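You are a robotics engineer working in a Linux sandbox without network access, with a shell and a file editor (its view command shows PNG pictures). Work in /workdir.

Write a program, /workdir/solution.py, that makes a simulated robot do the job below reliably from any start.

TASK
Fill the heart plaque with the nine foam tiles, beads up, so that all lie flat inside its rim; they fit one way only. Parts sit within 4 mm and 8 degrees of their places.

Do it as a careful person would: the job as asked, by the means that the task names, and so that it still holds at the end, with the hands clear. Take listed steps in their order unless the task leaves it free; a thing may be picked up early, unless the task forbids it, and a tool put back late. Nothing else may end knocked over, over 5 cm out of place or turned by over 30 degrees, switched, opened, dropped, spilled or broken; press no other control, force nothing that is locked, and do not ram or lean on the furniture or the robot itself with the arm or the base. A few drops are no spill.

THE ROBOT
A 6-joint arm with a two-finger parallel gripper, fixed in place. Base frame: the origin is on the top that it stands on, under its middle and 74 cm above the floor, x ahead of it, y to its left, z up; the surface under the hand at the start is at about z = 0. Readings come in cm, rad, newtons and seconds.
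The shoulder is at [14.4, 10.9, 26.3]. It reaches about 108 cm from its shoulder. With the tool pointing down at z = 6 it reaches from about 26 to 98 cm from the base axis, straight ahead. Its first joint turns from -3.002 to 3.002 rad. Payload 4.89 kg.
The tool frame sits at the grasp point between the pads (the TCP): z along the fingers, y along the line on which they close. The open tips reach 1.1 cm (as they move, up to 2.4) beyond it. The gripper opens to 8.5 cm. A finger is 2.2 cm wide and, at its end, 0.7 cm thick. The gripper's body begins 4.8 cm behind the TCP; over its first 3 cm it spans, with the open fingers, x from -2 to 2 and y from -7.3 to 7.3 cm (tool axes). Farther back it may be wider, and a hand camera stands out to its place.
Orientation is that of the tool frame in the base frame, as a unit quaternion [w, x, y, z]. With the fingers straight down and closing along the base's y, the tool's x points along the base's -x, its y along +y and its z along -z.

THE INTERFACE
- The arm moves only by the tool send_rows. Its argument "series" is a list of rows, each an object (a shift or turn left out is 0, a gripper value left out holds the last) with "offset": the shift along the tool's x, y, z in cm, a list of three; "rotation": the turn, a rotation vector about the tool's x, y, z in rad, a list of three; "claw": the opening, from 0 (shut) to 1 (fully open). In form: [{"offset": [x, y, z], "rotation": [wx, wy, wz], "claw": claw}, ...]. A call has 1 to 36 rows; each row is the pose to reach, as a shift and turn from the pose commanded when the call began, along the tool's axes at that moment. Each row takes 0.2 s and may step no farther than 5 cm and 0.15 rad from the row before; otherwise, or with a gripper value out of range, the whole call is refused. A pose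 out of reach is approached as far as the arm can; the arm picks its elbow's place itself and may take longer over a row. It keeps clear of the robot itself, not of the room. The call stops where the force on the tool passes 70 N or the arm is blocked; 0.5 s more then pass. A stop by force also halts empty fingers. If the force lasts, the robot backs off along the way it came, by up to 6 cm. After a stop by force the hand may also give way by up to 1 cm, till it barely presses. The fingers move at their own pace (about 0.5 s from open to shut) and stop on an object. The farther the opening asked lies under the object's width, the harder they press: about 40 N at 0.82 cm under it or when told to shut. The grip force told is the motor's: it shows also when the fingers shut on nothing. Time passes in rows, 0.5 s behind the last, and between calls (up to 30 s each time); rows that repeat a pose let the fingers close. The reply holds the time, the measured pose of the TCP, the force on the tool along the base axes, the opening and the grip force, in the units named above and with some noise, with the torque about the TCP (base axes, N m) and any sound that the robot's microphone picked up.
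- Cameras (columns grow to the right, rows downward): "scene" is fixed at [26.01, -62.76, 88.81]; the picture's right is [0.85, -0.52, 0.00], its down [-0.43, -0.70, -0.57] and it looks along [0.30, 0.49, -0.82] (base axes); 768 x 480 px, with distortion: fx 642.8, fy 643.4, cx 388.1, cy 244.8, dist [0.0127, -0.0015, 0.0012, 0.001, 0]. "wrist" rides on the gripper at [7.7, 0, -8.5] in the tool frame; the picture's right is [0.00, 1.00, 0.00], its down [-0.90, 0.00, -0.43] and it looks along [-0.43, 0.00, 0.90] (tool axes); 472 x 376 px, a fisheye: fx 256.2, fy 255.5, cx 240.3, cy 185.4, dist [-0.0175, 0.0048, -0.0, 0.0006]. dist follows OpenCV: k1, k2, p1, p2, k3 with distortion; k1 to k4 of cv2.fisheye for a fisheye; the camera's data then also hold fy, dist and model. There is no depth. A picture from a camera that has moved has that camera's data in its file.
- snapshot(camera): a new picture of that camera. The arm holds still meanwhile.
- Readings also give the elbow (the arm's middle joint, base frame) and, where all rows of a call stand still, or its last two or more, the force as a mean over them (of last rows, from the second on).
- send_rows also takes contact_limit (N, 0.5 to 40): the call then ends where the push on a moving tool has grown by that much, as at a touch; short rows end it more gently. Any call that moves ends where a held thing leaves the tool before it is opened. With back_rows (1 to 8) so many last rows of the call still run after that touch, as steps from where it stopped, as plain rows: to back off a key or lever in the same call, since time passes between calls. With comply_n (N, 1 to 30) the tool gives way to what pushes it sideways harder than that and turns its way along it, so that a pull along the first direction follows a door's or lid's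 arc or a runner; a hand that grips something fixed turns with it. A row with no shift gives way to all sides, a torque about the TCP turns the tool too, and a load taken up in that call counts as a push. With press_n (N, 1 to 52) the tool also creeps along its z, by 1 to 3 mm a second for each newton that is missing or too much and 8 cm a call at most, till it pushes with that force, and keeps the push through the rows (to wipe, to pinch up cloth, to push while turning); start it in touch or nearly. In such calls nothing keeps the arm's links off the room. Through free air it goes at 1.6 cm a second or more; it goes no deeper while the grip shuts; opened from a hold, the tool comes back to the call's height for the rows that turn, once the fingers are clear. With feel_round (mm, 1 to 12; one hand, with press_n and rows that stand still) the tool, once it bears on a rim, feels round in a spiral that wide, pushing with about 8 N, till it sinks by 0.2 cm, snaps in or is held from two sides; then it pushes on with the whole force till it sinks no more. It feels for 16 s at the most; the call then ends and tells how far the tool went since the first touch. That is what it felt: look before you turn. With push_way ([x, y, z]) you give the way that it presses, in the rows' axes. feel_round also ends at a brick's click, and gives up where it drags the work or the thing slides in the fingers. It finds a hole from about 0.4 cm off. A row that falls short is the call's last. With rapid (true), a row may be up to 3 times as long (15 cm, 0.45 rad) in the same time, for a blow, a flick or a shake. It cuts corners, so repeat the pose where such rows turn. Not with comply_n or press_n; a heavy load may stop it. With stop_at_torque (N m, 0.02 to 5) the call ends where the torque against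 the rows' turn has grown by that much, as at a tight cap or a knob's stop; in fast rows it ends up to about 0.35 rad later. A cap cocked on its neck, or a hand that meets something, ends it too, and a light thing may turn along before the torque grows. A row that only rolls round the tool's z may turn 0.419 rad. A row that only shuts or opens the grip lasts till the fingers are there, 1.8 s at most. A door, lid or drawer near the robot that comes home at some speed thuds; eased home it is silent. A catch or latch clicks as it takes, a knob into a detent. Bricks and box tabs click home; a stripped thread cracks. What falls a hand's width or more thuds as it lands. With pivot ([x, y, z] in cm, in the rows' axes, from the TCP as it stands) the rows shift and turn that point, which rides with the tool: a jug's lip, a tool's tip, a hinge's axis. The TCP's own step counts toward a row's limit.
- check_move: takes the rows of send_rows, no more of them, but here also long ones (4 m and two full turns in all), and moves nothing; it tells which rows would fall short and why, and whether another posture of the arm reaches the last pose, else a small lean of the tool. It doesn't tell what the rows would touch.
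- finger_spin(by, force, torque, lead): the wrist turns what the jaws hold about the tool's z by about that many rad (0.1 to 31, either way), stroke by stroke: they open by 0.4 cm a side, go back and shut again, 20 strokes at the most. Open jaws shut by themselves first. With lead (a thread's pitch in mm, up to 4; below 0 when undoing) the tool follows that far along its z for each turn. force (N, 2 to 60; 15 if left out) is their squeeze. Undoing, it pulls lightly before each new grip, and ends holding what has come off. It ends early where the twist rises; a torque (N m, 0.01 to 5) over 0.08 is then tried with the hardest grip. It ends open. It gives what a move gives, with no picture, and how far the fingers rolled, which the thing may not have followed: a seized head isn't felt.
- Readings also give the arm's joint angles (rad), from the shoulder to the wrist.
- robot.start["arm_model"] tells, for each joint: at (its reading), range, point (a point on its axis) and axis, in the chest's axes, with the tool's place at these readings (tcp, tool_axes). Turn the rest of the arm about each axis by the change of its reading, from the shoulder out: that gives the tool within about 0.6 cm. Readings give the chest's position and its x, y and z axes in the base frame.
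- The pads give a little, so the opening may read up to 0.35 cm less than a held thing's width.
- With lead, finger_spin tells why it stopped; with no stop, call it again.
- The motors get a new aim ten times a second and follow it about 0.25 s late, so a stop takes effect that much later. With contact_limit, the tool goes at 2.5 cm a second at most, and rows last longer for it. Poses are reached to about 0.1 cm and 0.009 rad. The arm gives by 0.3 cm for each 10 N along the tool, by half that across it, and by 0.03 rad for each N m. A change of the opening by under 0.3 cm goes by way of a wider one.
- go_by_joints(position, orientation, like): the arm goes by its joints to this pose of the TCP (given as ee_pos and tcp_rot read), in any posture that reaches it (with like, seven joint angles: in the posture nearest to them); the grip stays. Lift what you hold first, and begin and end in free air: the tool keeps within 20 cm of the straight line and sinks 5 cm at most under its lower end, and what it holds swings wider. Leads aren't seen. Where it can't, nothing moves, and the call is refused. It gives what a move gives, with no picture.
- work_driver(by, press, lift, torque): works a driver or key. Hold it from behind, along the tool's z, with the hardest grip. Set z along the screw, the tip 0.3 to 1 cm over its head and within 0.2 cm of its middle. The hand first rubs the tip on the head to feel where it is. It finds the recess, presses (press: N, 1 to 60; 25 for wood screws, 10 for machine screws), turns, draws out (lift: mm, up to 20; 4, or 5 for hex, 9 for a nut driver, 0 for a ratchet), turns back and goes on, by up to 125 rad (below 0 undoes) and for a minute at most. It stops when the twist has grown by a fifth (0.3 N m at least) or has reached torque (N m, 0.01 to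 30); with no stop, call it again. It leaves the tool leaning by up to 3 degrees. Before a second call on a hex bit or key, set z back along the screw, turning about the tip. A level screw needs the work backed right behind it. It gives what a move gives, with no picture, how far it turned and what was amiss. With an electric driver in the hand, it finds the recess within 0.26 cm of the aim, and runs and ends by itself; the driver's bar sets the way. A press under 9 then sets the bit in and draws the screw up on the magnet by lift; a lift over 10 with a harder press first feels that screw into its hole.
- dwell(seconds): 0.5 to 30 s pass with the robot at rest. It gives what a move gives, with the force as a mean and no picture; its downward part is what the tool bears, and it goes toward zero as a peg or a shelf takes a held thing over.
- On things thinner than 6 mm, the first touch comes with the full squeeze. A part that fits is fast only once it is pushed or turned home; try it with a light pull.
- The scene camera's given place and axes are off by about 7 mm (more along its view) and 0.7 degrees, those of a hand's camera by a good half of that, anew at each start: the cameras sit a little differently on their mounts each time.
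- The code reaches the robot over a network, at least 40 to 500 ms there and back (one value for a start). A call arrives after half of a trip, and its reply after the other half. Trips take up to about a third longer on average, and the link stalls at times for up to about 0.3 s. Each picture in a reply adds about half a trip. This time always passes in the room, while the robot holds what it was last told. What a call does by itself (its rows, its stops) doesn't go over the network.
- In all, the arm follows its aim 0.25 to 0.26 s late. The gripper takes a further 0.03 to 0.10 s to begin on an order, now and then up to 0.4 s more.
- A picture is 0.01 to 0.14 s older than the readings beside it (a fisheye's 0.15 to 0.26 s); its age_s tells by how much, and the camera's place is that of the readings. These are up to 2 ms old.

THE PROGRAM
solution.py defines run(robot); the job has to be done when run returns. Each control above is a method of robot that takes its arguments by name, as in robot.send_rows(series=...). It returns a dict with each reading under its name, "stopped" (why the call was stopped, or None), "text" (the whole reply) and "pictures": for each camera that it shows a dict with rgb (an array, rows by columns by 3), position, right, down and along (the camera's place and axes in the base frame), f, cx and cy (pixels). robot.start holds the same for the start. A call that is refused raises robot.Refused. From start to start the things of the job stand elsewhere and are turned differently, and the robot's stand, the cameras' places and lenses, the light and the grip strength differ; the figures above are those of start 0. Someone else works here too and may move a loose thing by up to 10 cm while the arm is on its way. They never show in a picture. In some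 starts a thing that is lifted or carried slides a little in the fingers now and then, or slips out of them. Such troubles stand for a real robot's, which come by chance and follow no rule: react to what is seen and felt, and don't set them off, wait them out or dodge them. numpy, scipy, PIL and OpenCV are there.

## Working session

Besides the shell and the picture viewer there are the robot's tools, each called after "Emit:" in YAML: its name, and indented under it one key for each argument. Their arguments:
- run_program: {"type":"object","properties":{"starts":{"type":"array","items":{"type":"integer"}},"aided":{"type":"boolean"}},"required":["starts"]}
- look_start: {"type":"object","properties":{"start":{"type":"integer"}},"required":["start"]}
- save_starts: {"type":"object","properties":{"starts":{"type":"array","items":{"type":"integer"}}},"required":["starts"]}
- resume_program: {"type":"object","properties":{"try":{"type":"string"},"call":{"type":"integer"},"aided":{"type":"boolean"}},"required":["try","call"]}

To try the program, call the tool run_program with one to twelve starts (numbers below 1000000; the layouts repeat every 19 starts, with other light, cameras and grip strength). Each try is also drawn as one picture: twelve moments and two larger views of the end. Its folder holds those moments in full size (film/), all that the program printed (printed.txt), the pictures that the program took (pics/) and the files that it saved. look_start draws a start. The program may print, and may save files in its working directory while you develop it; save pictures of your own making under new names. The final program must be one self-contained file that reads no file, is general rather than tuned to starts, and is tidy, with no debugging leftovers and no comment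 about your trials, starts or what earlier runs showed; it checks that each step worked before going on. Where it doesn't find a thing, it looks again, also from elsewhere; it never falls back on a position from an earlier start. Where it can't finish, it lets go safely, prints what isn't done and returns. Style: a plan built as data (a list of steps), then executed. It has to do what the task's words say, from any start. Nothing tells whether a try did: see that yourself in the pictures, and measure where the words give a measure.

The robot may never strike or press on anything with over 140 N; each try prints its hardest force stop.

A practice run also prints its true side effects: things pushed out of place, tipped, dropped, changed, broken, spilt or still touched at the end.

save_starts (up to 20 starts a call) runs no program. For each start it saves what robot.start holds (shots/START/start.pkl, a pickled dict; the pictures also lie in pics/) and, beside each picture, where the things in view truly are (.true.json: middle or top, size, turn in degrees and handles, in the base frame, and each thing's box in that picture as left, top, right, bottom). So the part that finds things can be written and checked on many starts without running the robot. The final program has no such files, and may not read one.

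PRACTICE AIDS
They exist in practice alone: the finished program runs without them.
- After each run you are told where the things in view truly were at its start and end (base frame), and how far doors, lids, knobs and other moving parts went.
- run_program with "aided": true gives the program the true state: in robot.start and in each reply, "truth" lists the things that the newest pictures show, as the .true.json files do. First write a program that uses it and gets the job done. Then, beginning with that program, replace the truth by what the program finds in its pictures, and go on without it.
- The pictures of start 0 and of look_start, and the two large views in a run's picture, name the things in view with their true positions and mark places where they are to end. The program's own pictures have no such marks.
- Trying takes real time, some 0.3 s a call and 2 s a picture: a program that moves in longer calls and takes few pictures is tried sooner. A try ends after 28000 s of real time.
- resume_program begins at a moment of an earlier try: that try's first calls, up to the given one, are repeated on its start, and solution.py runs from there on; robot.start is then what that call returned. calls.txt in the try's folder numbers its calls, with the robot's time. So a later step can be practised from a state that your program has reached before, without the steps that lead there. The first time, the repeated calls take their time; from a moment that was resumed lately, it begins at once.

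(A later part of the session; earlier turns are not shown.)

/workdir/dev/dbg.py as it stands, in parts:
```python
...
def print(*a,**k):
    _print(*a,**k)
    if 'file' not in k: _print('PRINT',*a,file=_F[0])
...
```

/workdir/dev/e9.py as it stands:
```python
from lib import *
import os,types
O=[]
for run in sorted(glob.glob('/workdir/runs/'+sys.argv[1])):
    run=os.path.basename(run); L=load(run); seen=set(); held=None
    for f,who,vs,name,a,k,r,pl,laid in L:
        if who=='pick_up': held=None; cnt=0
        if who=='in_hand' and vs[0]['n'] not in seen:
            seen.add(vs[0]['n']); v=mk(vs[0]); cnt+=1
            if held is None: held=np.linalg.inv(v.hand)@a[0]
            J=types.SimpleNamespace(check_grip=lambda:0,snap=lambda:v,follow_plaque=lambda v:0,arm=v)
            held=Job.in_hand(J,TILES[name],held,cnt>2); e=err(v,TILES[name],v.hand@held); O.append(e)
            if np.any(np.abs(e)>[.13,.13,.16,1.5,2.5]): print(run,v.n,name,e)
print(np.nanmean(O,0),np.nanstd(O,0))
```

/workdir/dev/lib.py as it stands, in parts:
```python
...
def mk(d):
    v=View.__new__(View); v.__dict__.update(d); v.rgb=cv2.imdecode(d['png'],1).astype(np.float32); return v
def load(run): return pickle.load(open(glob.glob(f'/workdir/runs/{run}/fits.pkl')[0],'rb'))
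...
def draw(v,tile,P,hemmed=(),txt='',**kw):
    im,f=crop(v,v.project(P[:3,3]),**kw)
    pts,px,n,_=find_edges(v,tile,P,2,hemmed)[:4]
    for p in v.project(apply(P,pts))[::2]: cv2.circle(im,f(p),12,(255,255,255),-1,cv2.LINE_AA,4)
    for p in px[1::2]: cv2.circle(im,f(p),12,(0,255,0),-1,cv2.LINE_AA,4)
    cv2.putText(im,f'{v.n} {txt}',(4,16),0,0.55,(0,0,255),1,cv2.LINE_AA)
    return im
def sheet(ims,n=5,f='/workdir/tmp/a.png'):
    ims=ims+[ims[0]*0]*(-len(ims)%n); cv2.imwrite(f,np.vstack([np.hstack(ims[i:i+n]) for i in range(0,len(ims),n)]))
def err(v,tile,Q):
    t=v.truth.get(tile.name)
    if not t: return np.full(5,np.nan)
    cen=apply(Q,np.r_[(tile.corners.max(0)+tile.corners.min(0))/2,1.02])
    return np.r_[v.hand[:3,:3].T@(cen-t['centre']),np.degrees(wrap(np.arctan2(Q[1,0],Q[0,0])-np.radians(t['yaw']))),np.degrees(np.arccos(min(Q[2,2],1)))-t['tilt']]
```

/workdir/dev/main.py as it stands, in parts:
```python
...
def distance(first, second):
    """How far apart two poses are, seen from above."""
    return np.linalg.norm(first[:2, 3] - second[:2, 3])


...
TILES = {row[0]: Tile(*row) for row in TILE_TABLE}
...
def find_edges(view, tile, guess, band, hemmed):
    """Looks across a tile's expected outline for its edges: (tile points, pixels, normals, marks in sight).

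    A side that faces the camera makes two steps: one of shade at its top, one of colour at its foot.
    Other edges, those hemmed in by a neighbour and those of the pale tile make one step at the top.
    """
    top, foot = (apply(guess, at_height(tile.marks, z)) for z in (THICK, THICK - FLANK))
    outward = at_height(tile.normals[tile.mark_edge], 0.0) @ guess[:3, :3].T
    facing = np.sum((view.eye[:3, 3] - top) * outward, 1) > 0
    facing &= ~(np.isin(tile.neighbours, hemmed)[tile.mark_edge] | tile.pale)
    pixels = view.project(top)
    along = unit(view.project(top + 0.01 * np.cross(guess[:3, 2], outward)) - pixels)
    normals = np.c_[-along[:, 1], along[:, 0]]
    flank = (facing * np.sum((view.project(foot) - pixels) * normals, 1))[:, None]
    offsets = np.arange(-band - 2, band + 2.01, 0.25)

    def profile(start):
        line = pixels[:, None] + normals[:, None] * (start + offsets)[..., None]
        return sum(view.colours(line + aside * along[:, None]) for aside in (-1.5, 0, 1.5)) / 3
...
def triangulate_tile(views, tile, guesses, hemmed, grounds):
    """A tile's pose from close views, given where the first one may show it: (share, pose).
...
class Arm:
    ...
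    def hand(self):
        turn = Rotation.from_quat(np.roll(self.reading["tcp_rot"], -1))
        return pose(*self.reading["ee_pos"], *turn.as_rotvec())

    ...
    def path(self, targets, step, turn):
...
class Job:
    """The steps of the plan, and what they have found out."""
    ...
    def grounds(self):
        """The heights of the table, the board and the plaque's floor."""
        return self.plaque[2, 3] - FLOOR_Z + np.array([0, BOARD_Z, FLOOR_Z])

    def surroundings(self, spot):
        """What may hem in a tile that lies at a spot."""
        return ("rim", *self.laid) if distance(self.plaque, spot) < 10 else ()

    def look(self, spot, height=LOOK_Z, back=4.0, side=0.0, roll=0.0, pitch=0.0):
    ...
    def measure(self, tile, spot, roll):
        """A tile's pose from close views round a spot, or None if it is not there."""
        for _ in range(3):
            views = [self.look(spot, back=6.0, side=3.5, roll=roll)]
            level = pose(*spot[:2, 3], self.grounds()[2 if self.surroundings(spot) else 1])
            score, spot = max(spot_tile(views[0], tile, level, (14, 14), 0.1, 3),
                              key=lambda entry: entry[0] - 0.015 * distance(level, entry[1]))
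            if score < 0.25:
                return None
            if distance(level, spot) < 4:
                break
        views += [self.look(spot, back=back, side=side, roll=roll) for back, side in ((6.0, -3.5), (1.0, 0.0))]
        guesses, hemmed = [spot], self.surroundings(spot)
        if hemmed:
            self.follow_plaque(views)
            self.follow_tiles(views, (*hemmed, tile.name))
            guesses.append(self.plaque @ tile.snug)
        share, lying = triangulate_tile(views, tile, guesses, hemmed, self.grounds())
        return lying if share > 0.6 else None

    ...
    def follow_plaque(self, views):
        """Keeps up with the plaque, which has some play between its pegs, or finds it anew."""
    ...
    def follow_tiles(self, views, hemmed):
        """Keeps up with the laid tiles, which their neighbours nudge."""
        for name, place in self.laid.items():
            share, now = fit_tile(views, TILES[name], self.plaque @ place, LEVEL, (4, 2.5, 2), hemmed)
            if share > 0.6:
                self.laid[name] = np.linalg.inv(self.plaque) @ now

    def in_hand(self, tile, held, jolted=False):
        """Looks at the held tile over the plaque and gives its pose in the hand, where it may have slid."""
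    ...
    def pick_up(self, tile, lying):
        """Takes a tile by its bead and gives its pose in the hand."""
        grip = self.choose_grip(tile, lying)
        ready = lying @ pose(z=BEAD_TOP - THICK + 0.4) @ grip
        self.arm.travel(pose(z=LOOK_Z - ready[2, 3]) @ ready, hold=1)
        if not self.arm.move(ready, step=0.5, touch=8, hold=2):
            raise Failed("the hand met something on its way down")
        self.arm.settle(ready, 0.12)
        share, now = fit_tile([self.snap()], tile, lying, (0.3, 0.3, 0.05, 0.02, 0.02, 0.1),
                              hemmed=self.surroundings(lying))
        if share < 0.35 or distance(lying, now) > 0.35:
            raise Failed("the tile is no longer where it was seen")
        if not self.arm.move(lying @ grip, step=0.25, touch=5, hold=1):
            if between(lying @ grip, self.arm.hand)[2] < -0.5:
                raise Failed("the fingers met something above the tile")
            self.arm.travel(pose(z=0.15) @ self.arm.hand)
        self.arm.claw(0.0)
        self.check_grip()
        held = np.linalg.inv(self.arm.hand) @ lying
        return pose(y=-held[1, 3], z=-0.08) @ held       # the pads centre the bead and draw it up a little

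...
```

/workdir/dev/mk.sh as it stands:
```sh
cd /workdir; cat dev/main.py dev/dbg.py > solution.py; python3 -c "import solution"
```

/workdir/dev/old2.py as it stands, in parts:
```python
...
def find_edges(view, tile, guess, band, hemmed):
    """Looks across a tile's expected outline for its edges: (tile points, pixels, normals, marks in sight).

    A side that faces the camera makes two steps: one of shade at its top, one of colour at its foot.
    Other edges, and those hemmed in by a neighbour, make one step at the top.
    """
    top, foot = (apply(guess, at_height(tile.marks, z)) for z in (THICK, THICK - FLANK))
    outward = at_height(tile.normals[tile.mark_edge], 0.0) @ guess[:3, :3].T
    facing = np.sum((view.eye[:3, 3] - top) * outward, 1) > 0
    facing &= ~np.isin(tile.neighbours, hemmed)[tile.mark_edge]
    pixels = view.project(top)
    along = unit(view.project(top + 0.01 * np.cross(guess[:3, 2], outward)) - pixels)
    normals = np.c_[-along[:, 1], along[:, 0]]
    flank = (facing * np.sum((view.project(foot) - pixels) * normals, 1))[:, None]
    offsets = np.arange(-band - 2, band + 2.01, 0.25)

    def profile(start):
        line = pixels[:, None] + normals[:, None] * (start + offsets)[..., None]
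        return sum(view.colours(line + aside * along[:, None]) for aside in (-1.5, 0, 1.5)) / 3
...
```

```bash
cd /workdir/dev && python3 - <<'E'
s=open('main.py').read()
def rep(a,b):
    global s
    assert s.count(a)==1,(s.count(a),a)
    s=s.replace(a,b)
rep('''    Other edges, those hemmed in by a neighbour and those of the pale tile make one step at the top.
''','''    Other edges, and those hemmed in by a neighbour or by shadow, make one step at the top.
''')
rep('''    facing &= ~(np.isin(tile.neighbours, hemmed)[tile.mark_edge] | tile.pale)
''','''    facing &= ~np.isin(tile.neighbours, hemmed)[tile.mark_edge]
''')
rep('''    def surroundings(self, spot):
        """What may hem in a tile that lies at a spot."""
        return ("rim", *self.laid) if distance(self.plaque, spot) < 10 else ()
''','''    def in_plaque(self, spot):
        return distance(self.plaque, spot) < 10

    def hemming(self, tile, spot):
        """The neighbours towards which a lying tile shows no side. The pale tile's sides vanish in its shadow."""
        if tile.pale:
            return ("rim", *TILES)
        return ("rim", *self.laid) if self.in_plaque(spot) else ()
''')
rep("self.grounds()[2 if self.surroundings(spot) else 1]","self.grounds()[2 if self.in_plaque(spot) else 1]")
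rep('''        guesses, hemmed = [spot], self.surroundings(spot)
        if hemmed:
            self.follow_plaque(views)
            self.follow_tiles(views, (*hemmed, tile.name))
            guesses.append(self.plaque @ tile.snug)
        share, lying = triangulate_tile(views, tile, guesses, hemmed, self.grounds())
''','''        guesses = [spot]
        if self.in_plaque(spot):
            self.follow_plaque(views)
            self.follow_tiles(views, ("rim", tile.name, *self.laid))
            guesses.append(self.plaque @ tile.snug)
        share, lying = triangulate_tile(views, tile, guesses, self.hemming(tile, spot), self.grounds())
''')
rep("hemmed=self.surroundings(lying))","hemmed=self.hemming(tile, lying))")
open('main.py','w').write(s)
E
python3 e9.py '009*'
cat > v3.py <<'E'
from lib import *
import os,types
ims=[]
for run in sorted(glob.glob('/workdir/runs/'+sys.argv[1])):
    run=os.path.basename(run); L=load(run); seen=set(); held=None
    for f,who,vs,name,a,k,r,pl,laid in L:
        if who=='pick_up': held=None; cnt=0
        if who=='in_hand' and vs[0]['n'] not in seen and name=='white':
            seen.add(vs[0]['n']); v=mk(vs[0]); cnt+=1
            if held is None: held=np.linalg.inv(v.hand)@a[0]
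            J=types.SimpleNamespace(check_grip=lambda:0,snap=lambda:v,follow_plaque=lambda v:0,arm=v)
            held=Job.in_hand(J,TILES[name],held,cnt>2); e=err(v,TILES[name],v.hand@held)
            print(run,v.n,e)
            if cnt==2: ims.append(draw(v,TILES[name],v.hand@held,(),run,h=75,k=2.4,gain=False))
sheet(ims,4)
E
python3 v3.py '009*'
```

```text
009_start1 58 green [ 0.007  0.062 -0.162  0.253 -0.832]
009_start5 356 white [ 0.08   0.015 -0.118  0.086 -6.416]
009_start5 358 white [ 0.15  -0.067 -0.103 -0.054 -7.419]
009_start5 365 white [ 0.125  0.013 -0.191 -0.643 -6.867]
009_start5 372 white [ 0.145 -0.039 -0.131 -0.852 -6.558]
009_start8 394 white [ 0.133  0.036 -0.181  0.172 -0.809]
[-0.    -0.003 -0.033  0.034 -0.709] [0.044 0.034 0.052 0.512 1.126]
009_start1 388 [-0.043  0.043 -0.003 -0.193 -0.74 ]
009_start1 390 [-0.048  0.017  0.028 -0.256 -0.661]
009_start13 398 [-0.047 -0.018 -0.06   0.841 -0.822]
009_start13 400 [-0.034 -0.024  0.003  0.742 -0.934]
009_start13 408 [ 0.01  -0.058 -0.039  0.629 -0.918]
009_start15 382 [-0.004 -0.021 -0.099  0.583  0.331]
009_start15 384 [ 0.002  0.024 -0.075  0.024  0.289]
009_start16 377 [ 0.026  0.027  0.028  0.295 -0.754]
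009_start16 379 [ 0.029 -0.006 -0.062  0.07   0.418]
009_start2 349 [-0.008 -0.02  -0.07   0.017 -0.706]
009_start2 351 [-0.035  0.027 -0.022  0.051 -0.662]
009_start3 376 [-0.029  0.05   0.01  -0.449 -0.695]
009_start3 378 [ 0.021  0.008 -0.002 -0.799 -0.641]
009_start5 356 [ 0.08   0.015 -0.118  0.086 -6.416]
009_start5 358 [ 0.15  -0.067 -0.103 -0.054 -7.419]
009_start5 365 [ 0.125  0.013 -0.191 -0.643 -6.867]
009_start5 372 [ 0.145 -0.039 -0.131 -0.852 -6.558]
009_start8 392 [ 0.09  -0.035 -0.133  0.287 -0.618]
009_start8 394 [ 0.133  0.036 -0.181  0.172 -0.809]
```

View /workdir/tmp/a.png

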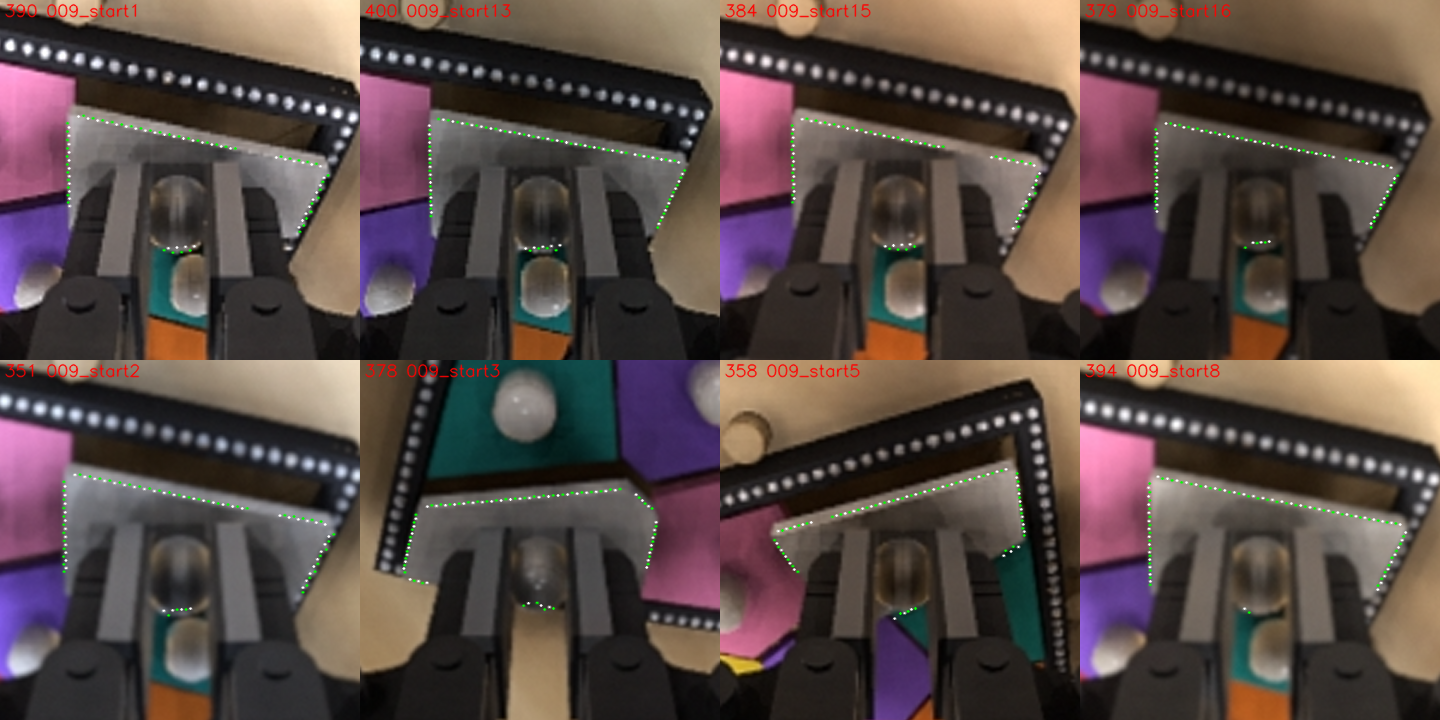

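```bash
cd /workdir && sh dev/mk.sh
```

```text
(no output)
```

Emit:
run_program:
  starts: [4,6,7,9,10,11,12,14,17,18]
  aided: true

```text
start 4: the program ran to its end; ended at 700 s after 403 calls; force stops 0; side effects: none; picture: runs/010_start4/film.png
truly, at the start (base frame, cm): foam tile middle [30.6, 72.3, 1.8], turned 138.0 degrees; foam tile middle [-10.5, 38.9, 1.8], turned -44.0 degrees; foam tile middle [38.8, 79.0, 1.8], turned -153.0 degrees; foam tile middle [-5.5, 56.0, 1.5], turned 4.0 degrees; foam tile middle [47.7, 72.9, 1.8], turned -83.0 degrees; foam tile middle [-0.7, 33.7, 1.8], turned -84.0 degrees; foam tile middle [24.4, 40.4, 1.8], turned -152.0 degrees; foam tile middle [39.2, 66.1, 1.8], turned 55.0 degrees; foam tile middle [9.7, 69.0, 1.7], turned 119.0 degrees
truly, at the end (base frame, cm): foam tile middle [12.5, 55.5, 2.7], turned 45.0 degrees; foam tile middle [16.3, 59.1, 2.7], turned 44.0 degrees; foam tile middle [9.7, 52.7, 2.7], turned 45.0 degrees; foam tile middle [19.4, 60.9, 2.7], turned 45.0 degrees; foam tile middle [13.4, 50.1, 2.7], turned 45.0 degrees; foam tile middle [17.0, 53.9, 2.7], turned 45.0 degrees; foam tile middle [21.3, 56.4, 2.7], turned 45.0 degrees; foam tile middle [18.4, 49.6, 2.7], turned 44.0 degrees; foam tile middle [22.0, 51.2, 2.7], turned 45.0 degrees; heart plaque middle [17.8, 53.6, 1.6], turned 45.0 degrees; heart mosaic board middle [17.7, 53.7, 0.8], turned 45.0 degrees
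green: the fingers do not hold the bead (opening 0.0 cm)
All nine tiles lie flat in the heart.

start 6: the program ran to its end; ended at 756 s after 472 calls; force stops 0; side effects: none; picture: runs/010_start6/film.png
truly, at the start (base frame, cm): foam tile middle [77.6, -13.2, 1.8], turned 97.0 degrees; foam tile middle [44.4, 14.1, 1.8], turned -127.0 degrees; foam tile middle [82.4, -34.1, 1.8], turned 87.0 degrees; foam tile middle [41.7, -0.7, 1.8], turned -159.0 degrees; foam tile middle [40.1, -18.3, 1.8], turned 9.0 degrees; foam tile middle [67.9, 2.6, 1.0], turned 66.0 degrees; foam tile middle [30.4, 14.8, 1.8], turned 65.0 degrees; foam tile middle [55.4, 9.6, 1.8], turned 172.0 degrees; foam tile middle [45.5, -33.1, 1.0], turned 68.0 degrees; white paper pad middle [49.1, 33.6, 1.5], turned -46.0 degrees; heart plaque middle [53.6, -10.8, 1.6], turned -45.0 degrees; heart mosaic board middle [53.7, -10.6, 0.8], turned -45.0 degrees; blue paper pad middle [37.1, 45.6, 1.1], turned -46.0 degrees
truly, at the end (base frame, cm): foam tile middle [55.4, -5.5, 2.7], turned -45.0 degrees; foam tile middle [59.0, -9.2, 2.7], turned -45.0 degrees; foam tile middle [52.6, -2.7, 2.7], turned -45.0 degrees; foam tile middle [60.9, -12.3, 2.7], turned -45.0 degrees; foam tile middle [50.0, -6.4, 2.7], turned -44.0 degrees; foam tile middle [53.9, -10.0, 2.7], turned -45.0 degrees; foam tile middle [56.3, -14.2, 2.7], turned -45.0 degrees; foam tile middle [49.6, -11.4, 2.7], turned -45.0 degrees; foam tile middle [51.3, -14.9, 2.7], turned -45.0 degrees; heart plaque middle [53.5, -10.8, 1.6], turned -45.0 degrees; heart mosaic board middle [53.7, -10.6, 0.8], turned -45.0 degrees
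green: the arm stopped: stopped in row 18: the held thing left the tool; the commanded pose is now the measured one
All nine tiles lie flat in the heart.

start 7: the program ran to its end; ended at 507 s after 409 calls; force stops 0; side effects: none; picture: runs/010_start7/film.png
truly, at the start (base frame, cm): foam tile middle [74.0, 12.7, 1.8], turned 109.0 degrees; foam tile middle [34.7, 26.1, 1.8], turned -137.0 degrees; foam tile middle [85.4, 32.7, 1.8], turned -13.0 degrees; foam tile middle [56.6, 47.9, 1.0], turned 142.0 degrees; foam tile middle [69.2, 52.6, 1.0], turned 111.0 degrees; foam tile middle [38.9, 11.7, 1.8], turned 168.0 degrees; foam tile middle [28.7, 15.7, 1.8], turned -90.0 degrees; foam tile middle [49.2, 11.4, 1.8], turned 88.0 degrees; foam tile middle [62.5, 10.4, 1.8], turned -146.0 degrees; heart plaque middle [50.5, 25.3, 1.6], turned 0.0 degrees; heart mosaic board middle [50.5, 25.5, 0.8], turned 0.0 degrees
truly, at the end (base frame, cm): foam tile middle [48.2, 30.5, 2.7], turned 0.0 degrees; foam tile middle [53.3, 30.3, 2.7], turned -1.0 degrees; foam tile middle [44.2, 30.5, 2.7], turned 0.0 degrees; foam tile middle [56.8, 29.4, 2.7], turned -1.0 degrees; foam tile middle [44.9, 25.9, 2.7], turned -1.0 degrees; foam tile middle [50.3, 26.1, 2.7], turned 0.0 degrees; foam tile middle [55.0, 24.8, 2.7], turned 0.0 degrees; foam tile middle [48.1, 22.1, 2.7], turned 0.0 degrees; foam tile middle [51.7, 20.6, 2.7], turned -1.0 degrees; heart plaque middle [50.5, 25.4, 1.6], turned 0.0 degrees; heart mosaic board middle [50.5, 25.5, 0.8], turned 0.0 degrees
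pink: the arm stopped: stopped in row 15: the held thing left the tool; the commanded pose is now the measured one
purple: the tile does not sink to the plaque's floor
All nine tiles lie flat in the heart.

start 9: the program ran to its end; ended at 532 s after 448 calls; force stops 0; side effects: none; picture: runs/010_start9/film.png
truly, at the start (base frame, cm): foam tile middle [67.9, 16.0, 1.8], turned 165.0 degrees; foam tile middle [18.2, 35.5, 1.8], turned -75.0 degrees; foam tile middle [77.4, 42.7, 1.8], turned -18.0 degrees; foam tile middle [26.6, 19.0, 1.8], turned -69.0 degrees; foam tile middle [44.4, 9.7, 1.0], turned -31.0 degrees; foam tile middle [40.5, 53.3, 1.0], turned -98.0 degrees; foam tile middle [30.6, 33.1, 1.8], turned -11.0 degrees; foam tile middle [68.3, 32.1, 1.8], turned 102.0 degrees; foam tile middle [81.1, 27.8, 1.8], turned 172.0 degrees; heart plaque middle [45.5, 30.3, 1.6], turned 0.0 degrees; heart mosaic board middle [45.5, 30.5, 0.8], turned 0.0 degrees; white paper pad middle [11.0, 58.5, 1.5], turned -1.0 degrees
truly, at the end (base frame, cm): foam tile middle [43.2, 35.5, 2.7], turned 0.0 degrees; foam tile middle [48.3, 35.2, 2.7], turned -1.0 degrees; foam tile middle [39.2, 35.5, 2.7], turned -2.0 degrees; foam tile middle [51.8, 34.3, 2.7], turned -1.0 degrees; foam tile middle [39.9, 31.0, 2.7], turned -2.0 degrees; foam tile middle [45.2, 31.1, 2.7], turned 0.0 degrees; foam tile middle [50.0, 29.7, 2.7], turned -1.0 degrees; foam tile middle [43.1, 27.1, 2.7], turned -1.0 degrees; foam tile middle [46.6, 25.6, 2.7], turned 0.0 degrees; heart plaque middle [45.5, 30.3, 1.6], turned -1.0 degrees; heart mosaic board middle [45.5, 30.5, 0.8], turned 0.0 degrees
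yellow: the arm stopped: stopped in row 7: the held thing left the tool; the commanded pose is now the measured one
pink: the fingers do not hold the bead (opening 0.0 cm)
purple: the arm stopped: stopped in row 21: the held thing left the tool; the commanded pose is now the measured one
All nine tiles lie flat in the heart.

start 10: the program ran to its end; ended at 679 s after 577 calls; force stops 0; side effects: none; picture: runs/010_start10/film.png
truly, at the start (base frame, cm): foam tile middle [84.7, 39.1, 1.8], turned -40.0 degrees; foam tile middle [33.0, 43.4, 1.8], turned -35.0 degrees; foam tile middle [67.1, 27.7, 1.8], turned -140.0 degrees; foam tile middle [46.3, 44.2, 1.8], turned -119.0 degrees; foam tile middle [78.6, 27.1, 1.8], turned -140.0 degrees; foam tile middle [31.6, 20.2, 1.8], turned 13.0 degrees; foam tile middle [23.1, 39.8, 1.8], turned -123.0 degrees; foam tile middle [58.6, 44.9, 1.8], turned -16.0 degrees; foam tile middle [64.0, 13.6, 1.5], turned -51.0 degrees; heart plaque middle [50.5, 30.3, 1.6], turned 0.0 degrees; heart mosaic board middle [50.5, 30.5, 0.8], turned 0.0 degrees
truly, at the end (base frame, cm): foam tile middle [48.0, 35.4, 2.7], turned 0.0 degrees; foam tile middle [53.2, 35.2, 2.7], turned -1.0 degrees; foam tile middle [44.1, 35.4, 2.7], turned 0.0 degrees; foam tile middle [56.7, 34.4, 2.7], turned 0.0 degrees; foam tile middle [44.8, 30.9, 2.7], turned 0.0 degrees; foam tile middle [50.1, 31.1, 2.7], turned 0.0 degrees; foam tile middle [54.9, 29.8, 2.7], turned 0.0 degrees; foam tile middle [48.0, 27.0, 2.7], turned 0.0 degrees; foam tile middle [51.6, 25.6, 2.7], turned -1.0 degrees; heart plaque middle [50.4, 30.3, 1.6], turned 0.0 degrees; heart mosaic board middle [50.5, 30.5, 0.8], turned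 0.0 degrees
pink: the tile is no longer where it was seen
white: a place to look from is out of reach
All nine tiles lie flat in the heart.

start 11: the program ran to its end; ended at 598 s after 469 calls; force stops 0; side effects: none; picture: runs/010_start11/film.png
truly, at the start (base frame, cm): foam tile middle [85.2, -19.9, 1.8], turned 78.0 degrees; foam tile middle [35.7, 12.5, 1.8], turned 80.0 degrees; foam tile middle [77.3, -32.3, 1.8], turned 7.0 degrees; foam tile middle [37.6, -28.5, 1.0], turned 164.0 degrees; foam tile middle [69.4, -6.7, 1.8], turned -148.0 degrees; foam tile middle [61.0, 3.3, 1.8], turned 120.0 degrees; foam tile middle [70.4, 6.0, 1.0], turned -45.0 degrees; foam tile middle [67.0, -41.4, 1.8], turned -35.0 degrees; foam tile middle [36.8, -13.4, 1.8], turned 151.0 degrees; heart mosaic board middle [53.7, -10.6, 0.8], turned -45.0 degrees
truly, at the end (base frame, cm): foam tile middle [55.5, -5.5, 2.7], turned -46.0 degrees; foam tile middle [58.9, -9.2, 2.7], turned -46.0 degrees; foam tile middle [52.7, -2.7, 2.7], turned -46.0 degrees; foam tile middle [60.8, -12.4, 2.7], turned -46.0 degrees; foam tile middle [50.0, -6.4, 2.7], turned -46.0 degrees; foam tile middle [53.9, -10.0, 2.7], turned -46.0 degrees; foam tile middle [56.3, -14.3, 2.7], turned -46.0 degrees; foam tile middle [49.5, -11.3, 2.7], turned -46.0 degrees; foam tile middle [50.9, -15.0, 2.7], turned -46.0 degrees; heart plaque middle [53.5, -10.8, 1.6], turned -46.0 degrees; heart mosaic board middle [53.7, -10.6, 0.8], turned -45.0 degrees
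green: the tile does not sink to the plaque's floor
white: the tile is no longer where it was seen
All nine tiles lie flat in the heart.

start 12: the program ran to its end; ended at 508 s after 435 calls; force stops 0; side effects: none; picture: runs/010_start12/film.png
truly, at the start (base frame, cm): foam tile middle [34.9, 81.4, 1.8], turned -143.0 degrees; foam tile middle [-7.9, 66.2, 1.0], turned 127.0 degrees; foam tile middle [25.7, 85.7, 1.8], turned 165.0 degrees; foam tile middle [-17.1, 36.6, 1.8], turned 90.0 degrees; foam tile middle [40.6, 72.2, 1.8], turned -162.0 degrees; foam tile middle [-3.7, 40.8, 1.8], turned -157.0 degrees; foam tile middle [1.1, 33.1, 1.8], turned -146.0 degrees; foam tile middle [19.5, 68.3, 1.8], turned 89.0 degrees; foam tile middle [24.2, 45.5, 1.8], turned 36.0 degrees; heart plaque middle [10.8, 53.6, 1.6], turned 45.0 degrees; heart mosaic board middle [10.6, 53.7, 0.8], turned 45.0 degrees
truly, at the end (base frame, cm): foam tile middle [5.4, 55.5, 2.7], turned 45.0 degrees; foam tile middle [9.2, 59.0, 2.7], turned 44.0 degrees; foam tile middle [2.6, 52.7, 2.7], turned 44.0 degrees; foam tile middle [12.3, 60.9, 2.7], turned 44.0 degrees; foam tile middle [6.3, 50.1, 2.7], turned 44.0 degrees; foam tile middle [10.0, 54.0, 2.7], turned 45.0 degrees; foam tile middle [14.2, 56.4, 2.7], turned 44.0 degrees; foam tile middle [11.3, 49.6, 2.7], turned 44.0 degrees; foam tile middle [14.9, 51.0, 2.7], turned 44.0 degrees; heart plaque middle [10.7, 53.6, 1.6], turned 44.0 degrees; heart mosaic board middle [10.6, 53.7, 0.8], turned 45.0 degrees
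pink: the tile is no longer where it was seen
All nine tiles lie flat in the heart.

start 14: the program ran to its end; ended at 523 s after 397 calls; force stops 0; side effects: none; picture: runs/010_start14/film.png
truly, at the start (base frame, cm): foam tile middle [81.5, -24.5, 1.8], turned 94.0 degrees; foam tile middle [36.5, -20.9, 1.8], turned 64.0 degrees; foam tile middle [52.9, -43.2, 1.5], turned -162.0 degrees; foam tile middle [60.5, 4.0, 1.0], turned -17.0 degrees; foam tile middle [86.0, -32.3, 1.8], turned 120.0 degrees; foam tile middle [32.8, -11.8, 1.8], turned 177.0 degrees; foam tile middle [39.6, 9.0, 1.8], turned 169.0 degrees; foam tile middle [75.8, -11.5, 1.0], turned -102.0 degrees; foam tile middle [69.4, -40.9, 1.8], turned 80.0 degrees; white paper pad middle [49.1, 26.5, 1.5], turned -46.0 degrees; heart plaque middle [53.6, -17.8, 1.6], turned -45.0 degrees; heart mosaic board middle [53.7, -17.7, 0.8], turned -45.0 degrees; blue paper pad middle [37.1, 38.5, 1.1], turned -46.0 degrees
truly, at the end (base frame, cm): foam tile middle [55.5, -12.5, 2.7], turned -46.0 degrees; foam tile middle [59.0, -16.3, 2.7], turned -46.0 degrees; foam tile middle [52.7, -9.7, 2.7], turned -46.0 degrees; foam tile middle [60.8, -19.5, 2.7], turned -46.0 degrees; foam tile middle [50.0, -13.4, 2.7], turned -46.0 degrees; foam tile middle [53.9, -17.0, 2.7], turned -46.0 degrees; foam tile middle [56.3, -21.4, 2.7], turned -46.0 degrees; foam tile middle [49.5, -18.4, 2.7], turned -46.0 degrees; foam tile middle [51.0, -21.9, 2.7], turned -46.0 degrees; heart plaque middle [53.5, -17.8, 1.6], turned -46.0 degrees; heart mosaic board middle [53.7, -17.7, 0.8], turned -45.0 degrees
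blue: the tile is no longer where it was seen
All nine tiles lie flat in the heart.

start 17: the program ran to its end; ended at 489 s after 398 calls; force stops 0; side effects: none; picture: runs/010_start17/film.png
truly, at the start (base frame, cm): foam tile middle [68.6, 9.9, 1.0], turned -15.0 degrees; foam tile middle [33.1, 45.1, 1.8], turned -90.0 degrees; foam tile middle [41.6, 47.1, 1.7], turned 22.0 degrees; foam tile middle [15.7, 29.5, 1.8], turned 36.0 degrees; foam tile middle [58.2, 10.5, 1.0], turned -33.0 degrees; foam tile middle [46.3, 11.3, 1.0], turned -47.0 degrees; foam tile middle [52.0, 48.2, 1.5], turned -128.0 degrees; foam tile middle [67.0, 45.0, 1.8], turned -32.0 degrees; foam tile middle [75.3, 19.5, 1.8], turned -102.0 degrees; heart plaque middle [45.5, 30.3, 1.6], turned 0.0 degrees; heart mosaic board middle [45.5, 30.5, 0.8], turned 0.0 degrees
truly, at the end (base frame, cm): foam tile middle [43.0, 35.4, 2.7], turned 0.0 degrees; foam tile middle [48.1, 35.2, 2.7], turned 0.0 degrees; foam tile middle [39.0, 35.4, 2.7], turned 0.0 degrees; foam tile middle [51.6, 34.3, 2.7], turned 0.0 degrees; foam tile middle [39.8, 30.9, 2.7], turned 0.0 degrees; foam tile middle [45.1, 31.1, 2.7], turned 0.0 degrees; foam tile middle [49.9, 29.7, 2.7], turned 0.0 degrees; foam tile middle [43.0, 27.0, 2.7], turned 0.0 degrees; foam tile middle [46.5, 25.6, 2.7], turned 0.0 degrees; heart plaque middle [45.4, 30.3, 1.6], turned 0.0 degrees; heart mosaic board middle [45.5, 30.5, 0.8], turned 0.0 degrees
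All nine tiles lie flat in the heart.

start 18: the program ran to its end; ended at 671 s after 451 calls; force stops 0; side effects: none; picture: runs/010_start18/film.png
truly, at the start (base frame, cm): foam tile middle [49.7, 9.6, 1.0], turned 15.0 degrees; foam tile middle [54.3, 46.3, 1.8], turned -170.0 degrees; foam tile middle [81.0, 35.5, 1.8], turned -171.0 degrees; foam tile middle [27.6, 29.1, 1.8], turned 174.0 degrees; foam tile middle [58.4, 8.0, 1.0], turned 89.0 degrees; foam tile middle [19.7, 28.2, 1.8], turned 125.0 degrees; foam tile middle [40.3, 54.8, 1.0], turned -41.0 degrees; foam tile middle [77.5, 17.1, 1.8], turned -144.0 degrees; foam tile middle [72.7, 28.4, 1.8], turned -180.0 degrees; heart plaque middle [50.5, 30.3, 1.6], turned 0.0 degrees; heart mosaic board middle [50.5, 30.5, 0.8], turned 0.0 degrees; white paper pad middle [16.0, 58.5, 1.5], turned -1.0 degrees
truly, at the end (base frame, cm): foam tile middle [48.1, 35.4, 2.7], turned -1.0 degrees; foam tile middle [53.2, 35.2, 2.7], turned 0.0 degrees; foam tile middle [44.2, 35.4, 2.7], turned -1.0 degrees; foam tile middle [56.8, 34.3, 2.7], turned -1.0 degrees; foam tile middle [44.9, 30.9, 2.7], turned -1.0 degrees; foam tile middle [50.1, 31.1, 2.7], turned -1.0 degrees; foam tile middle [55.0, 29.7, 2.7], turned -1.0 degrees; foam tile middle [48.1, 27.0, 2.7], turned -1.0 degrees; foam tile middle [51.6, 25.5, 2.7], turned 0.0 degrees; heart plaque middle [50.5, 30.3, 1.6], turned -1.0 degrees; heart mosaic board middle [50.5, 30.5, 0.8], turned 0.0 degrees
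orange: the arm stopped: stopped in row 17: the held thing left the tool; the commanded pose is now the measured one
All nine tiles lie flat in the heart.
```

```bash
cd /workdir; for r in runs/010_*; do echo $r $(grep '^triangulate_tile' $r/debug.txt | awk '{printf "%s%s%s ", substr($2,1,2), substr($3,2), ($4=="in"?"*":"")}'); done; echo; awk '/spot_tile \(.white/{f=1} f' runs/010_start10/debug.txt | grep -v '^  #' | head -50 | cut -c1-170
```

```text
runs/010_start10 gr.92 gr.97* ye.94 ye.94* pi.96 pi.94 pi.94* bl.97 bl.99* re.98 re.94* or.95 or.93* pu.98 pu.84* te.97 te.89* wh.50 wh.40 wh.49 wh.40 wh.46 wh.58 wh.49 wh.40 wh.45 wh.50 wh.49 wh.55 wh.93 wh.93* gr.97* ye.91* pi.96* bl.96* re.96* or.95* pu.87* te.82* wh.97*
runs/010_start11 gr.96 gr.95* ye.95 ye.94* ye.91* pi.92 pi.92* bl.96 bl.97* re.95 re.96* or.91 or.97* pu.99 pu.95* te.96 te.94* wh.95 wh.93 wh.97* gr.97* ye.93* pi.98* bl.96* re.96* or.88* pu.89* te.96* wh.97*
runs/010_start12 gr.98 gr.98* ye.97 ye.96* pi.95 pi.97 pi.95* bl.98 bl.97* re.97 re.89* or.95 or.95* pu.96 pu.95* te.98 te.90* wh.97 wh.98* gr.98* ye.93* pi.96* bl.94* re.96* or.89* pu.94* te.96* wh.97*
runs/010_start14 gr.98 gr.93* ye.93 ye.97* pi.97 pi.92* bl.95 bl.91 bl.95* re.94 re.93* or.94 or.96* pu.93 pu.80* te.95 te.85* wh.96 wh.98* gr.99* ye.96* pi.97* bl.94* re.96* or.92* pu.84* te.84* wh.98*
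runs/010_start17 gr.98 gr.97* ye.95 ye.96* pi.93 pi.96* bl.96 bl.96* re.97 re.96* or.95 or.96* pu.97 pu.90* te.95 te.93* wh.96 wh.94* gr.97* ye.93* pi.97* bl.94* re.95* or.96* pu.89* te.86* wh.97*
runs/010_start18 gr.97 gr.96* ye.97 ye.98* pi.98 pi.92* pi.96* bl.93 bl.98* re.95 re.95* or.96 or.90 or.97* pu.97 pu.91* te.96 te.90* wh.99 wh.98* gr.97* ye.91* pi.96* bl.97* re.97* or.96* pu.92* te.91* wh.97*
runs/010_start4 gr.94 gr.95* gr.96* ye.96 ye.92* pi.93 pi.95* bl.96 bl.96* re.91 re.94* or.94 or.94* pu.98 pu.85* te.97 te.94* wh.47 wh.95 wh.97* gr.98* ye.94* pi.98* bl.97* re.95* or.91* pu.85* te.95* wh.95*
runs/010_start6 gr.95 gr.98 gr.98* ye.93 ye.95* ye.93* pi.94 pi.93* bl.97 bl.98* re.95 re.97* or.95 or.96* pu.98 pu.87* te.98 te.94* wh.97 wh.97* gr.99* ye.97* pi.97* bl.96* re.96* or.95* pu.86* te.87* wh.99*
runs/010_start7 gr.95 gr.98* ye.93 ye.95* pi.95 pi.95 pi.96* bl.96 bl.97* re.94 re.95* or.96 or.96* pu.94 pu.85* te.95 te.90* wh.96 wh.98* gr.98* ye.94* pi.96* bl.96* re.93* or.90* pu.84* te.89* wh.98*
runs/010_start9 gr.95 gr.97* ye.96 ye.98 ye.95* pi.96 pi.95 pi.95* bl.96 bl.99* re.96 re.88* or.94 or.95* pu.95 pu.97* pu.89* te.97 te.95* wh.98 wh.99* gr.97* ye.92* pi.93* bl.93* re.78* or.94* pu.81* te.98* wh.95*

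spot_tile ('white', [(0.72, [15.7, 50.2]), (0.71, [21.5, 50.1]), (0.68, [74.0, 60.2]), (0.67, [76.4, 53.8])])
spot_tile ('white', [(0.56, [75.7, 48.5]), (0.54, [64.1, 14.2]), (0.43, [56.9, 13.4]), (0.39, [33.6, 47.5])])
spot_tile ('white', [(0.55, [24.1, 48.4]), (0.54, [14.2, 48.4]), (0.33, [4.5, 49.4])])
triangulate_tile white 0.50 at [14.067 48.459  0.765] tilt 15.6 | ERR [-49.915  34.272   0.161] yaw 5.0 truetilt 26
spot_tile ('white', [(0.58, [16.8, 48.4]), (0.45, [29.6, 48.3]), (0.35, [29.6, 56.7])])
spot_tile ('white', [(0.55, [24.2, 48.2]), (0.49, [12.2, 48.2]), (0.47, [16.5, 48.5])])
triangulate_tile white 0.40 at [16.505 48.321  0.8  ] tilt 0.0 | ERR [-47.319  34.995   0.32 ] yaw 148.6 truetilt 26
spot_tile ('white', [(0.63, [84.9, 49.1]), (0.52, [77.2, 48.6]), (0.5, [68.6, 65.8])])
  check would fall short: row 1 (row 1: joint 3 at its end (1 is at the shoulder); short by 11.0 cm and 0.14 rad; no clear posture reaches the last pose from here)
  check would fall short: row 1 (row 1: joint 3 at its end (1 is at the shoulder); short by 12.4 cm and 0.192 rad; no clear posture reaches the last pose from here)
  check would fall short: row 1 (row 1: joint 3 at its end (1 is at the shoulder); short by 6.7 cm and 0.122 rad; no clear posture reaches the last pose from here; it doe
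  check would fall short: row 1, 2 (row 1: joint 3 at its end (1 is at the shoulder); short by 6.6 cm and 0.157 rad; no clear posture reaches the last pose from here)
spot_tile ('white', [(0.66, [81.7, 48.2]), (0.66, [84.5, 48.6]), (0.4, [91.5, 42.7])])
  check would fall short: row 1 (row 1: joint 3 at its end (1 is at the shoulder); short by 4.5 cm and 0.192 rad; no clear posture reaches the last pose from here)
  check would fall short: row 1 (row 1: joint 3 at its end (1 is at the shoulder); short by 5.9 cm and 0.332 rad; no clear posture reaches the last pose from here)
  check would fall short: row 1 (row 1: joint 3 at its end (1 is at the shoulder); short by 0.6 cm and 0.017 rad; no clear posture reaches the last pose from here; it doe
  check would fall short: row 1, 2 (row 1: joint 3 at its end (1 is at the shoulder); short by 2.7 cm and 0.192 rad; no clear posture reaches the last pose from here)
  check would fall short: row 1 (row 1: joint 3 at its end (1 is at the shoulder); short by 0.6 cm and 0.052 rad; no clear posture reaches the last pose from here; it doe
  check would fall short: row 1 (row 1: joint 3 at its end (1 is at the shoulder); short by 2.3 cm and 0.262 rad; no clear posture reaches the last pose from here; it doe
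triangulate_tile white 0.49 at [84.606 48.348  0.8  ] tilt 0.0 | ERR [20.644 34.424  0.32 ] yaw 8.1 truetilt 26
spot_tile ('white', [(0.6, [18.8, 52.1]), (0.56, [86.1, 47.7]), (0.56, [80.4, 47.6]), (0.55, [18.6, 47.3])])
spot_tile ('white', [(0.71, [21.5, 50.1]), (0.71, [15.7, 50.2]), (0.71, [18.8, 10.3]), (0.65, [10.7, 21.7])])
spot_tile ('white', [(0.54, [24.4, 48.2]), (0.5, [19.2, 52.6]), (0.5, [11.8, 48.4])])
triangulate_tile white 0.40 at [23.993 48.361  2.333] tilt 16.5 | ERR [-39.798  34.797   1.883] yaw 164.7 truetilt 26
spot_tile ('white', [(0.6, [17.0, 48.2]), (0.51, [19.7, 52.6]), (0.44, [13.2, 52.7])])
triangulate_tile white 0.46 at [17.248 47.998 -0.   ] tilt 0.0 | ERR [-46.673  34.714  -0.48 ] yaw 167.2 truetilt 26
spot_tile ('white', [(0.54, [19.3, 13.2]), (0.49, [10.0, 13.8]), (0.2, [12.6, 8.1])])
triangulate_tile white 0.58 at [19.07  13.056  0.726] tilt 43.5 | ERR [-44.96    0.394  -0.258] yaw -168.1 truetilt 26
spot_tile ('white', [(0.67, [90.1, 49.1]), (0.54, [82.3, 47.5]), (0.47, [64.1, 14.2]), (0.45, [91.6, 24.8])])
spot_tile ('white', [(0.72, [15.6, 50.3]), (0.72, [21.5, 50.1]), (0.66, [19.0, 10.3]), (0.63, [8.2, 5.1])])
spot_tile ('white', [(0.57, [21.8, 48.3]), (0.54, [14.0, 48.4]), (0.33, [5.3, 48.9])])
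triangulate_tile white 0.49 at [14.265 48.552  0.809] tilt 17.2 | ERR [-49.651  34.948   0.377] yaw 166.2 truetilt 26
spot_tile ('white', [(0.59, [16.8, 48.4]), (0.46, [29.1, 48.4]), (0.35, [29.5, 55.3])])
spot_tile ('white', [(0.54, [24.3, 48.2]), (0.48, [16.4, 48.5]), (0.48, [13.9, 48.4])])
triangulate_tile white 0.40 at [16.495 48.249  1.7  ] tilt 0.0 | ERR [-47.388  34.953   1.22 ] yaw 160.3 truetilt 26
  check would fall short: row 6, 7 (row 6: joint 3 at its end (1 is at the shoulder); short by 6.3 cm and 0.052 rad; no clear posture reaches the last pose from here)
  check would fall short: row 6, 7 (row 6: joint 3 at its end (1 is at the shoulder); short by 13.3 cm and 0.105 rad; no clear posture reaches the last pose from here)
  check would fall short: row 7 (row 7: joint 3 at its end (1 is at the shoulder); short by 11.8 cm and 0.087 rad; no clear posture reaches the last pose from here)
  check would fall short: row 5, 6, 7 (row 5: joint 3 at its end (1 is at the shoulder); short by 4.2 cm and 0.035 rad; no clear posture reaches the last pose from here)
  check would fall short: row 7 (row 7: joint 3 at its end (1 is at the shoulder); short by 2.2 cm and 0.017 rad; no clear posture reaches the last pose from here; it doe
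  check would fall short: row 5, 6, 7 (row 5: joint 3 at its end (1 is at the shoulder); short by 7.5 cm and 0.07 rad; no clear posture reaches the last pose from here)
  check would fall short: row 5, 6, 7, 8 (row 5: joint 3 at its end (1 is at the shoulder); short by 2.6 cm and 0.035 rad; no clear posture reaches the last pose from her
PRINT white: a place to look from is out of reach
spot_tile ('white', [(0.76, [18.3, 52.4]), (0.64, [12.4, 52.6]), (0.57, [18.0, 47.6]), (0.57, [14.9, 47.6])])
spot_tile ('white', [(0.72, [15.7, 50.2]), (0.71, [21.5, 50.1]), (0.68, [10.7, 21.7]), (0.62, [65.7, 11.8])])
spot_tile ('white', [(0.59, [16.2, 48.4]), (0.53, [24.5, 48.5]), (0.37, [8.5, 50.1])])
spot_tile ('white', [(0.54, [23.9, 48.4]), (0.49, [13.4, 52.6]), (0.47, [18.1, 48.7])])
triangulate_tile white 0.45 at [18.251 48.641  0.303] tilt 1.7 | ERR [-45.63   35.311  -0.168] yaw 158.0 truetilt 26
spot_tile ('white', [(0.53, [8.9, 16.6]), (0.51, [15.1, 13.4]), (0.5, [14.8, 9.5])])
spot_tile ('white', [(0.56, [14.2, 11.9]), (0.53, [8.6, 17.3]), (0.49, [19.2, 4.0])])
```

```bash
cd /workdir; grep -B42 'PRINT green: the tile does not' runs/010_start11/debug.txt | grep -v '^fit_rim\|snap' | cut -c1-140; echo;  grep -A14 'PRINT green: the tile does not' runs/010_start11/debug.txt | grep triang
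```

```text
fit_tile green 0.90 in plaque [-0.725  0.085  3.049  0.001  0.    -0.006] | ERR [-0.1    0.083  0.289] yaw -0.2 truetilt 0
fit_tile green 0.92 in plaque [-0.596  0.115  2.831  0.003 -0.001 -0.008] | ERR [0.012 0.012 0.071] yaw -0.3 truetilt 0
fit_tile green 0.92 in plaque [-0.592  0.116  2.824  0.003 -0.001 -0.008] | ERR [0.015 0.01  0.064] yaw -0.3 truetilt 0
fit_tile green 0.96 in plaque [-0.586  0.122  2.81   0.013  0.006 -0.001] | ERR [ 0.019 -0.002  0.052] yaw 0.1 truetilt 0
HELD [ 0.127 -0.001  3.211] change [ 0.194 -0.001  0.012] [-0.001  0.003  0.002]
  #38 t63.9 n7 5 [-0.247 -0.299  1.547]  -> [60.43, -12.45, 6.48] F [0.2, 0.6, -0.6] w 1.21 21.3  
fit_tile green 0.90 in plaque [-0.393 -0.225  1.55   0.001 -0.001  0.003] | ERR [-0.107  0.02   0.29 ] yaw 0.3 truetilt 0
HELD [0.081 0.01  3.21 ] change [-0.047  0.011 -0.001] [ 0.    -0.001 -0.001]
  #40 t65.4 n3 4 [-0.008  0.089  0.35 ]  -> [60.54, -12.35, 6.11] F [0.1, 1.0, -0.4] w 1.21 21.4  
  #41 t66.5 n2 4 [ 0.037 -0.052  0.179]  -> [60.55, -12.38, 5.8] F [-0.2, -0.2, 0.6] w 1.21 20.6  
  #42 t67.5 n2 4 [ 0.061 -0.03   0.02 ]  -> [60.4, -12.33, 5.81] F [-0.5, 0.7, 0.1] w 1.21 20.7  
  #43 t68.6 n2  [-0.066  0.001  0.021]  -> [60.46, -12.42, 5.8] F [-0.5, -0.4, 0.0] w 1.21 20.4  
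  #44 t71.2 n15 4 [0.001 0.044 1.47 ]  -> [60.6, -12.37, 5.22] F [-0.4, 1.3, 0.7] w 1.21 21.0 stopped in row 10: the force on the tool chang
  #45 t73.3 n7 5 [ 0.1   -0.059 -1.21 ]  -> [60.52, -12.4, 6.48] F [0.0, 0.0, -0.3] w 1.21 21.1  
fit_tile green 0.92 in plaque [-0.364 -0.164  1.548 -0.001  0.001  0.004] | ERR [-0.13   0.071  0.288] yaw 0.4 truetilt 0
fit_tile green 0.91 in plaque [-0.333 -0.16   1.494 -0.001  0.     0.005] | ERR [-0.106  0.053  0.234] yaw 0.4 truetilt 0
fit_tile green 0.91 in plaque [-0.324 -0.159  1.478 -0.001  0.     0.005] | ERR [-0.099  0.047  0.218] yaw 0.4 truetilt 0
fit_tile green 0.93 in plaque [-0.348 -0.167  1.517 -0.011 -0.001  0.001] | ERR [-0.114  0.065  0.256] yaw 0.2 truetilt 0
HELD [0.088 0.004 3.212] change [ 0.008 -0.006  0.001] [ 0.002  0.    -0.004]
  #47 t75.1 n3 4 [0.043 0.03  0.348]  -> [60.38, -12.37, 6.23] F [0.6, 0.7, -0.6] w 1.21 20.7  
  #48 t76.4 n3 4 [-0.093  0.075  0.298]  -> [60.54, -12.41, 5.87] F [-0.4, 0.3, -0.9] w 1.21 20.3  
  #49 t77.5 n2 4 [0.065 0.029 0.088]  -> [60.45, -12.28, 5.71] F [-0.1, -0.3, -0.5] w 1.21 21.0  
  #50 t78.5 n2  [-0.055 -0.026 -0.05 ]  -> [60.45, -12.27, 5.81] F [1.6, 0.1, 0.5] w 1.21 20.9  
  #51 t79.6 n2  [-0.058 -0.032  0.019]  -> [60.54, -12.36, 5.8] F [-0.1, -1.2, -0.5] w 1.21 20.9  
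  #52 t81.8 n15 4 [ 0.034 -0.015  1.468]  -> [60.45, -12.4, 5.23] F [0.3, -0.1, 0.0] w 1.21 21.0 stopped in row 8: the force on the tool cha
  #53 t83.8 n7 5 [-0.017  0.076 -1.201]  -> [60.53, -12.31, 6.42] F [0.2, -0.5, -0.3] w 1.21 21.1  
fit_tile green 0.86 in plaque [-0.429 -0.101  1.484  0.002 -0.001  0.001] | ERR [-0.123  0.077  0.324] yaw 0.2 truetilt 0
fit_tile green 0.89 in plaque [-0.347 -0.081  1.306  0.004  0.    -0.001] | ERR [-0.051  0.031  0.146] yaw 0.1 truetilt 0
fit_tile green 0.89 in plaque [-0.341 -0.079  1.297  0.004 -0.    -0.001] | ERR [-0.046  0.028  0.138] yaw 0.1 truetilt 0
fit_tile green 0.91 in plaque [-0.36  -0.074  1.318  0.014  0.014  0.004] | ERR [-0.054  0.028  0.162] yaw 0.4 truetilt 0
HELD [0.108 0.009 3.216] change [0.019 0.005 0.004] [-0.     0.     0.002]
  #55 t85.5 n3 4 [-0.012 -0.038  0.284]  -> [60.47, -12.46, 6.24] F [-0.3, -0.7, -0.4] w 1.21 20.4  
  #56 t86.8 n3 4 [0.013 0.124 0.304]  -> [60.55, -12.36, 5.89] F [0.6, 1.6, -0.1] w 1.21 21.0  
  #57 t87.9 n2 4 [ 0.029 -0.003  0.104]  -> [60.52, -12.38, 5.78] F [-0.4, 0.7, -0.1] w 1.21 20.8  
  #58 t90.5 n15 4 [0.024 0.021 1.444]  -> [60.59, -12.26, 5.22] F [-0.2, 0.6, 0.9] w 1.21 20.8 stopped in row 10: the force on the tool chan
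PRINT green: the tile does not sink to the plaque's floor

triangulate_tile green 0.95 in plaque [-0.271  0.033  0.    -0.    -0.    -0.004] | ERR [-0.044  0.033  0.04 ] yaw -0.1 truetilt 0
```

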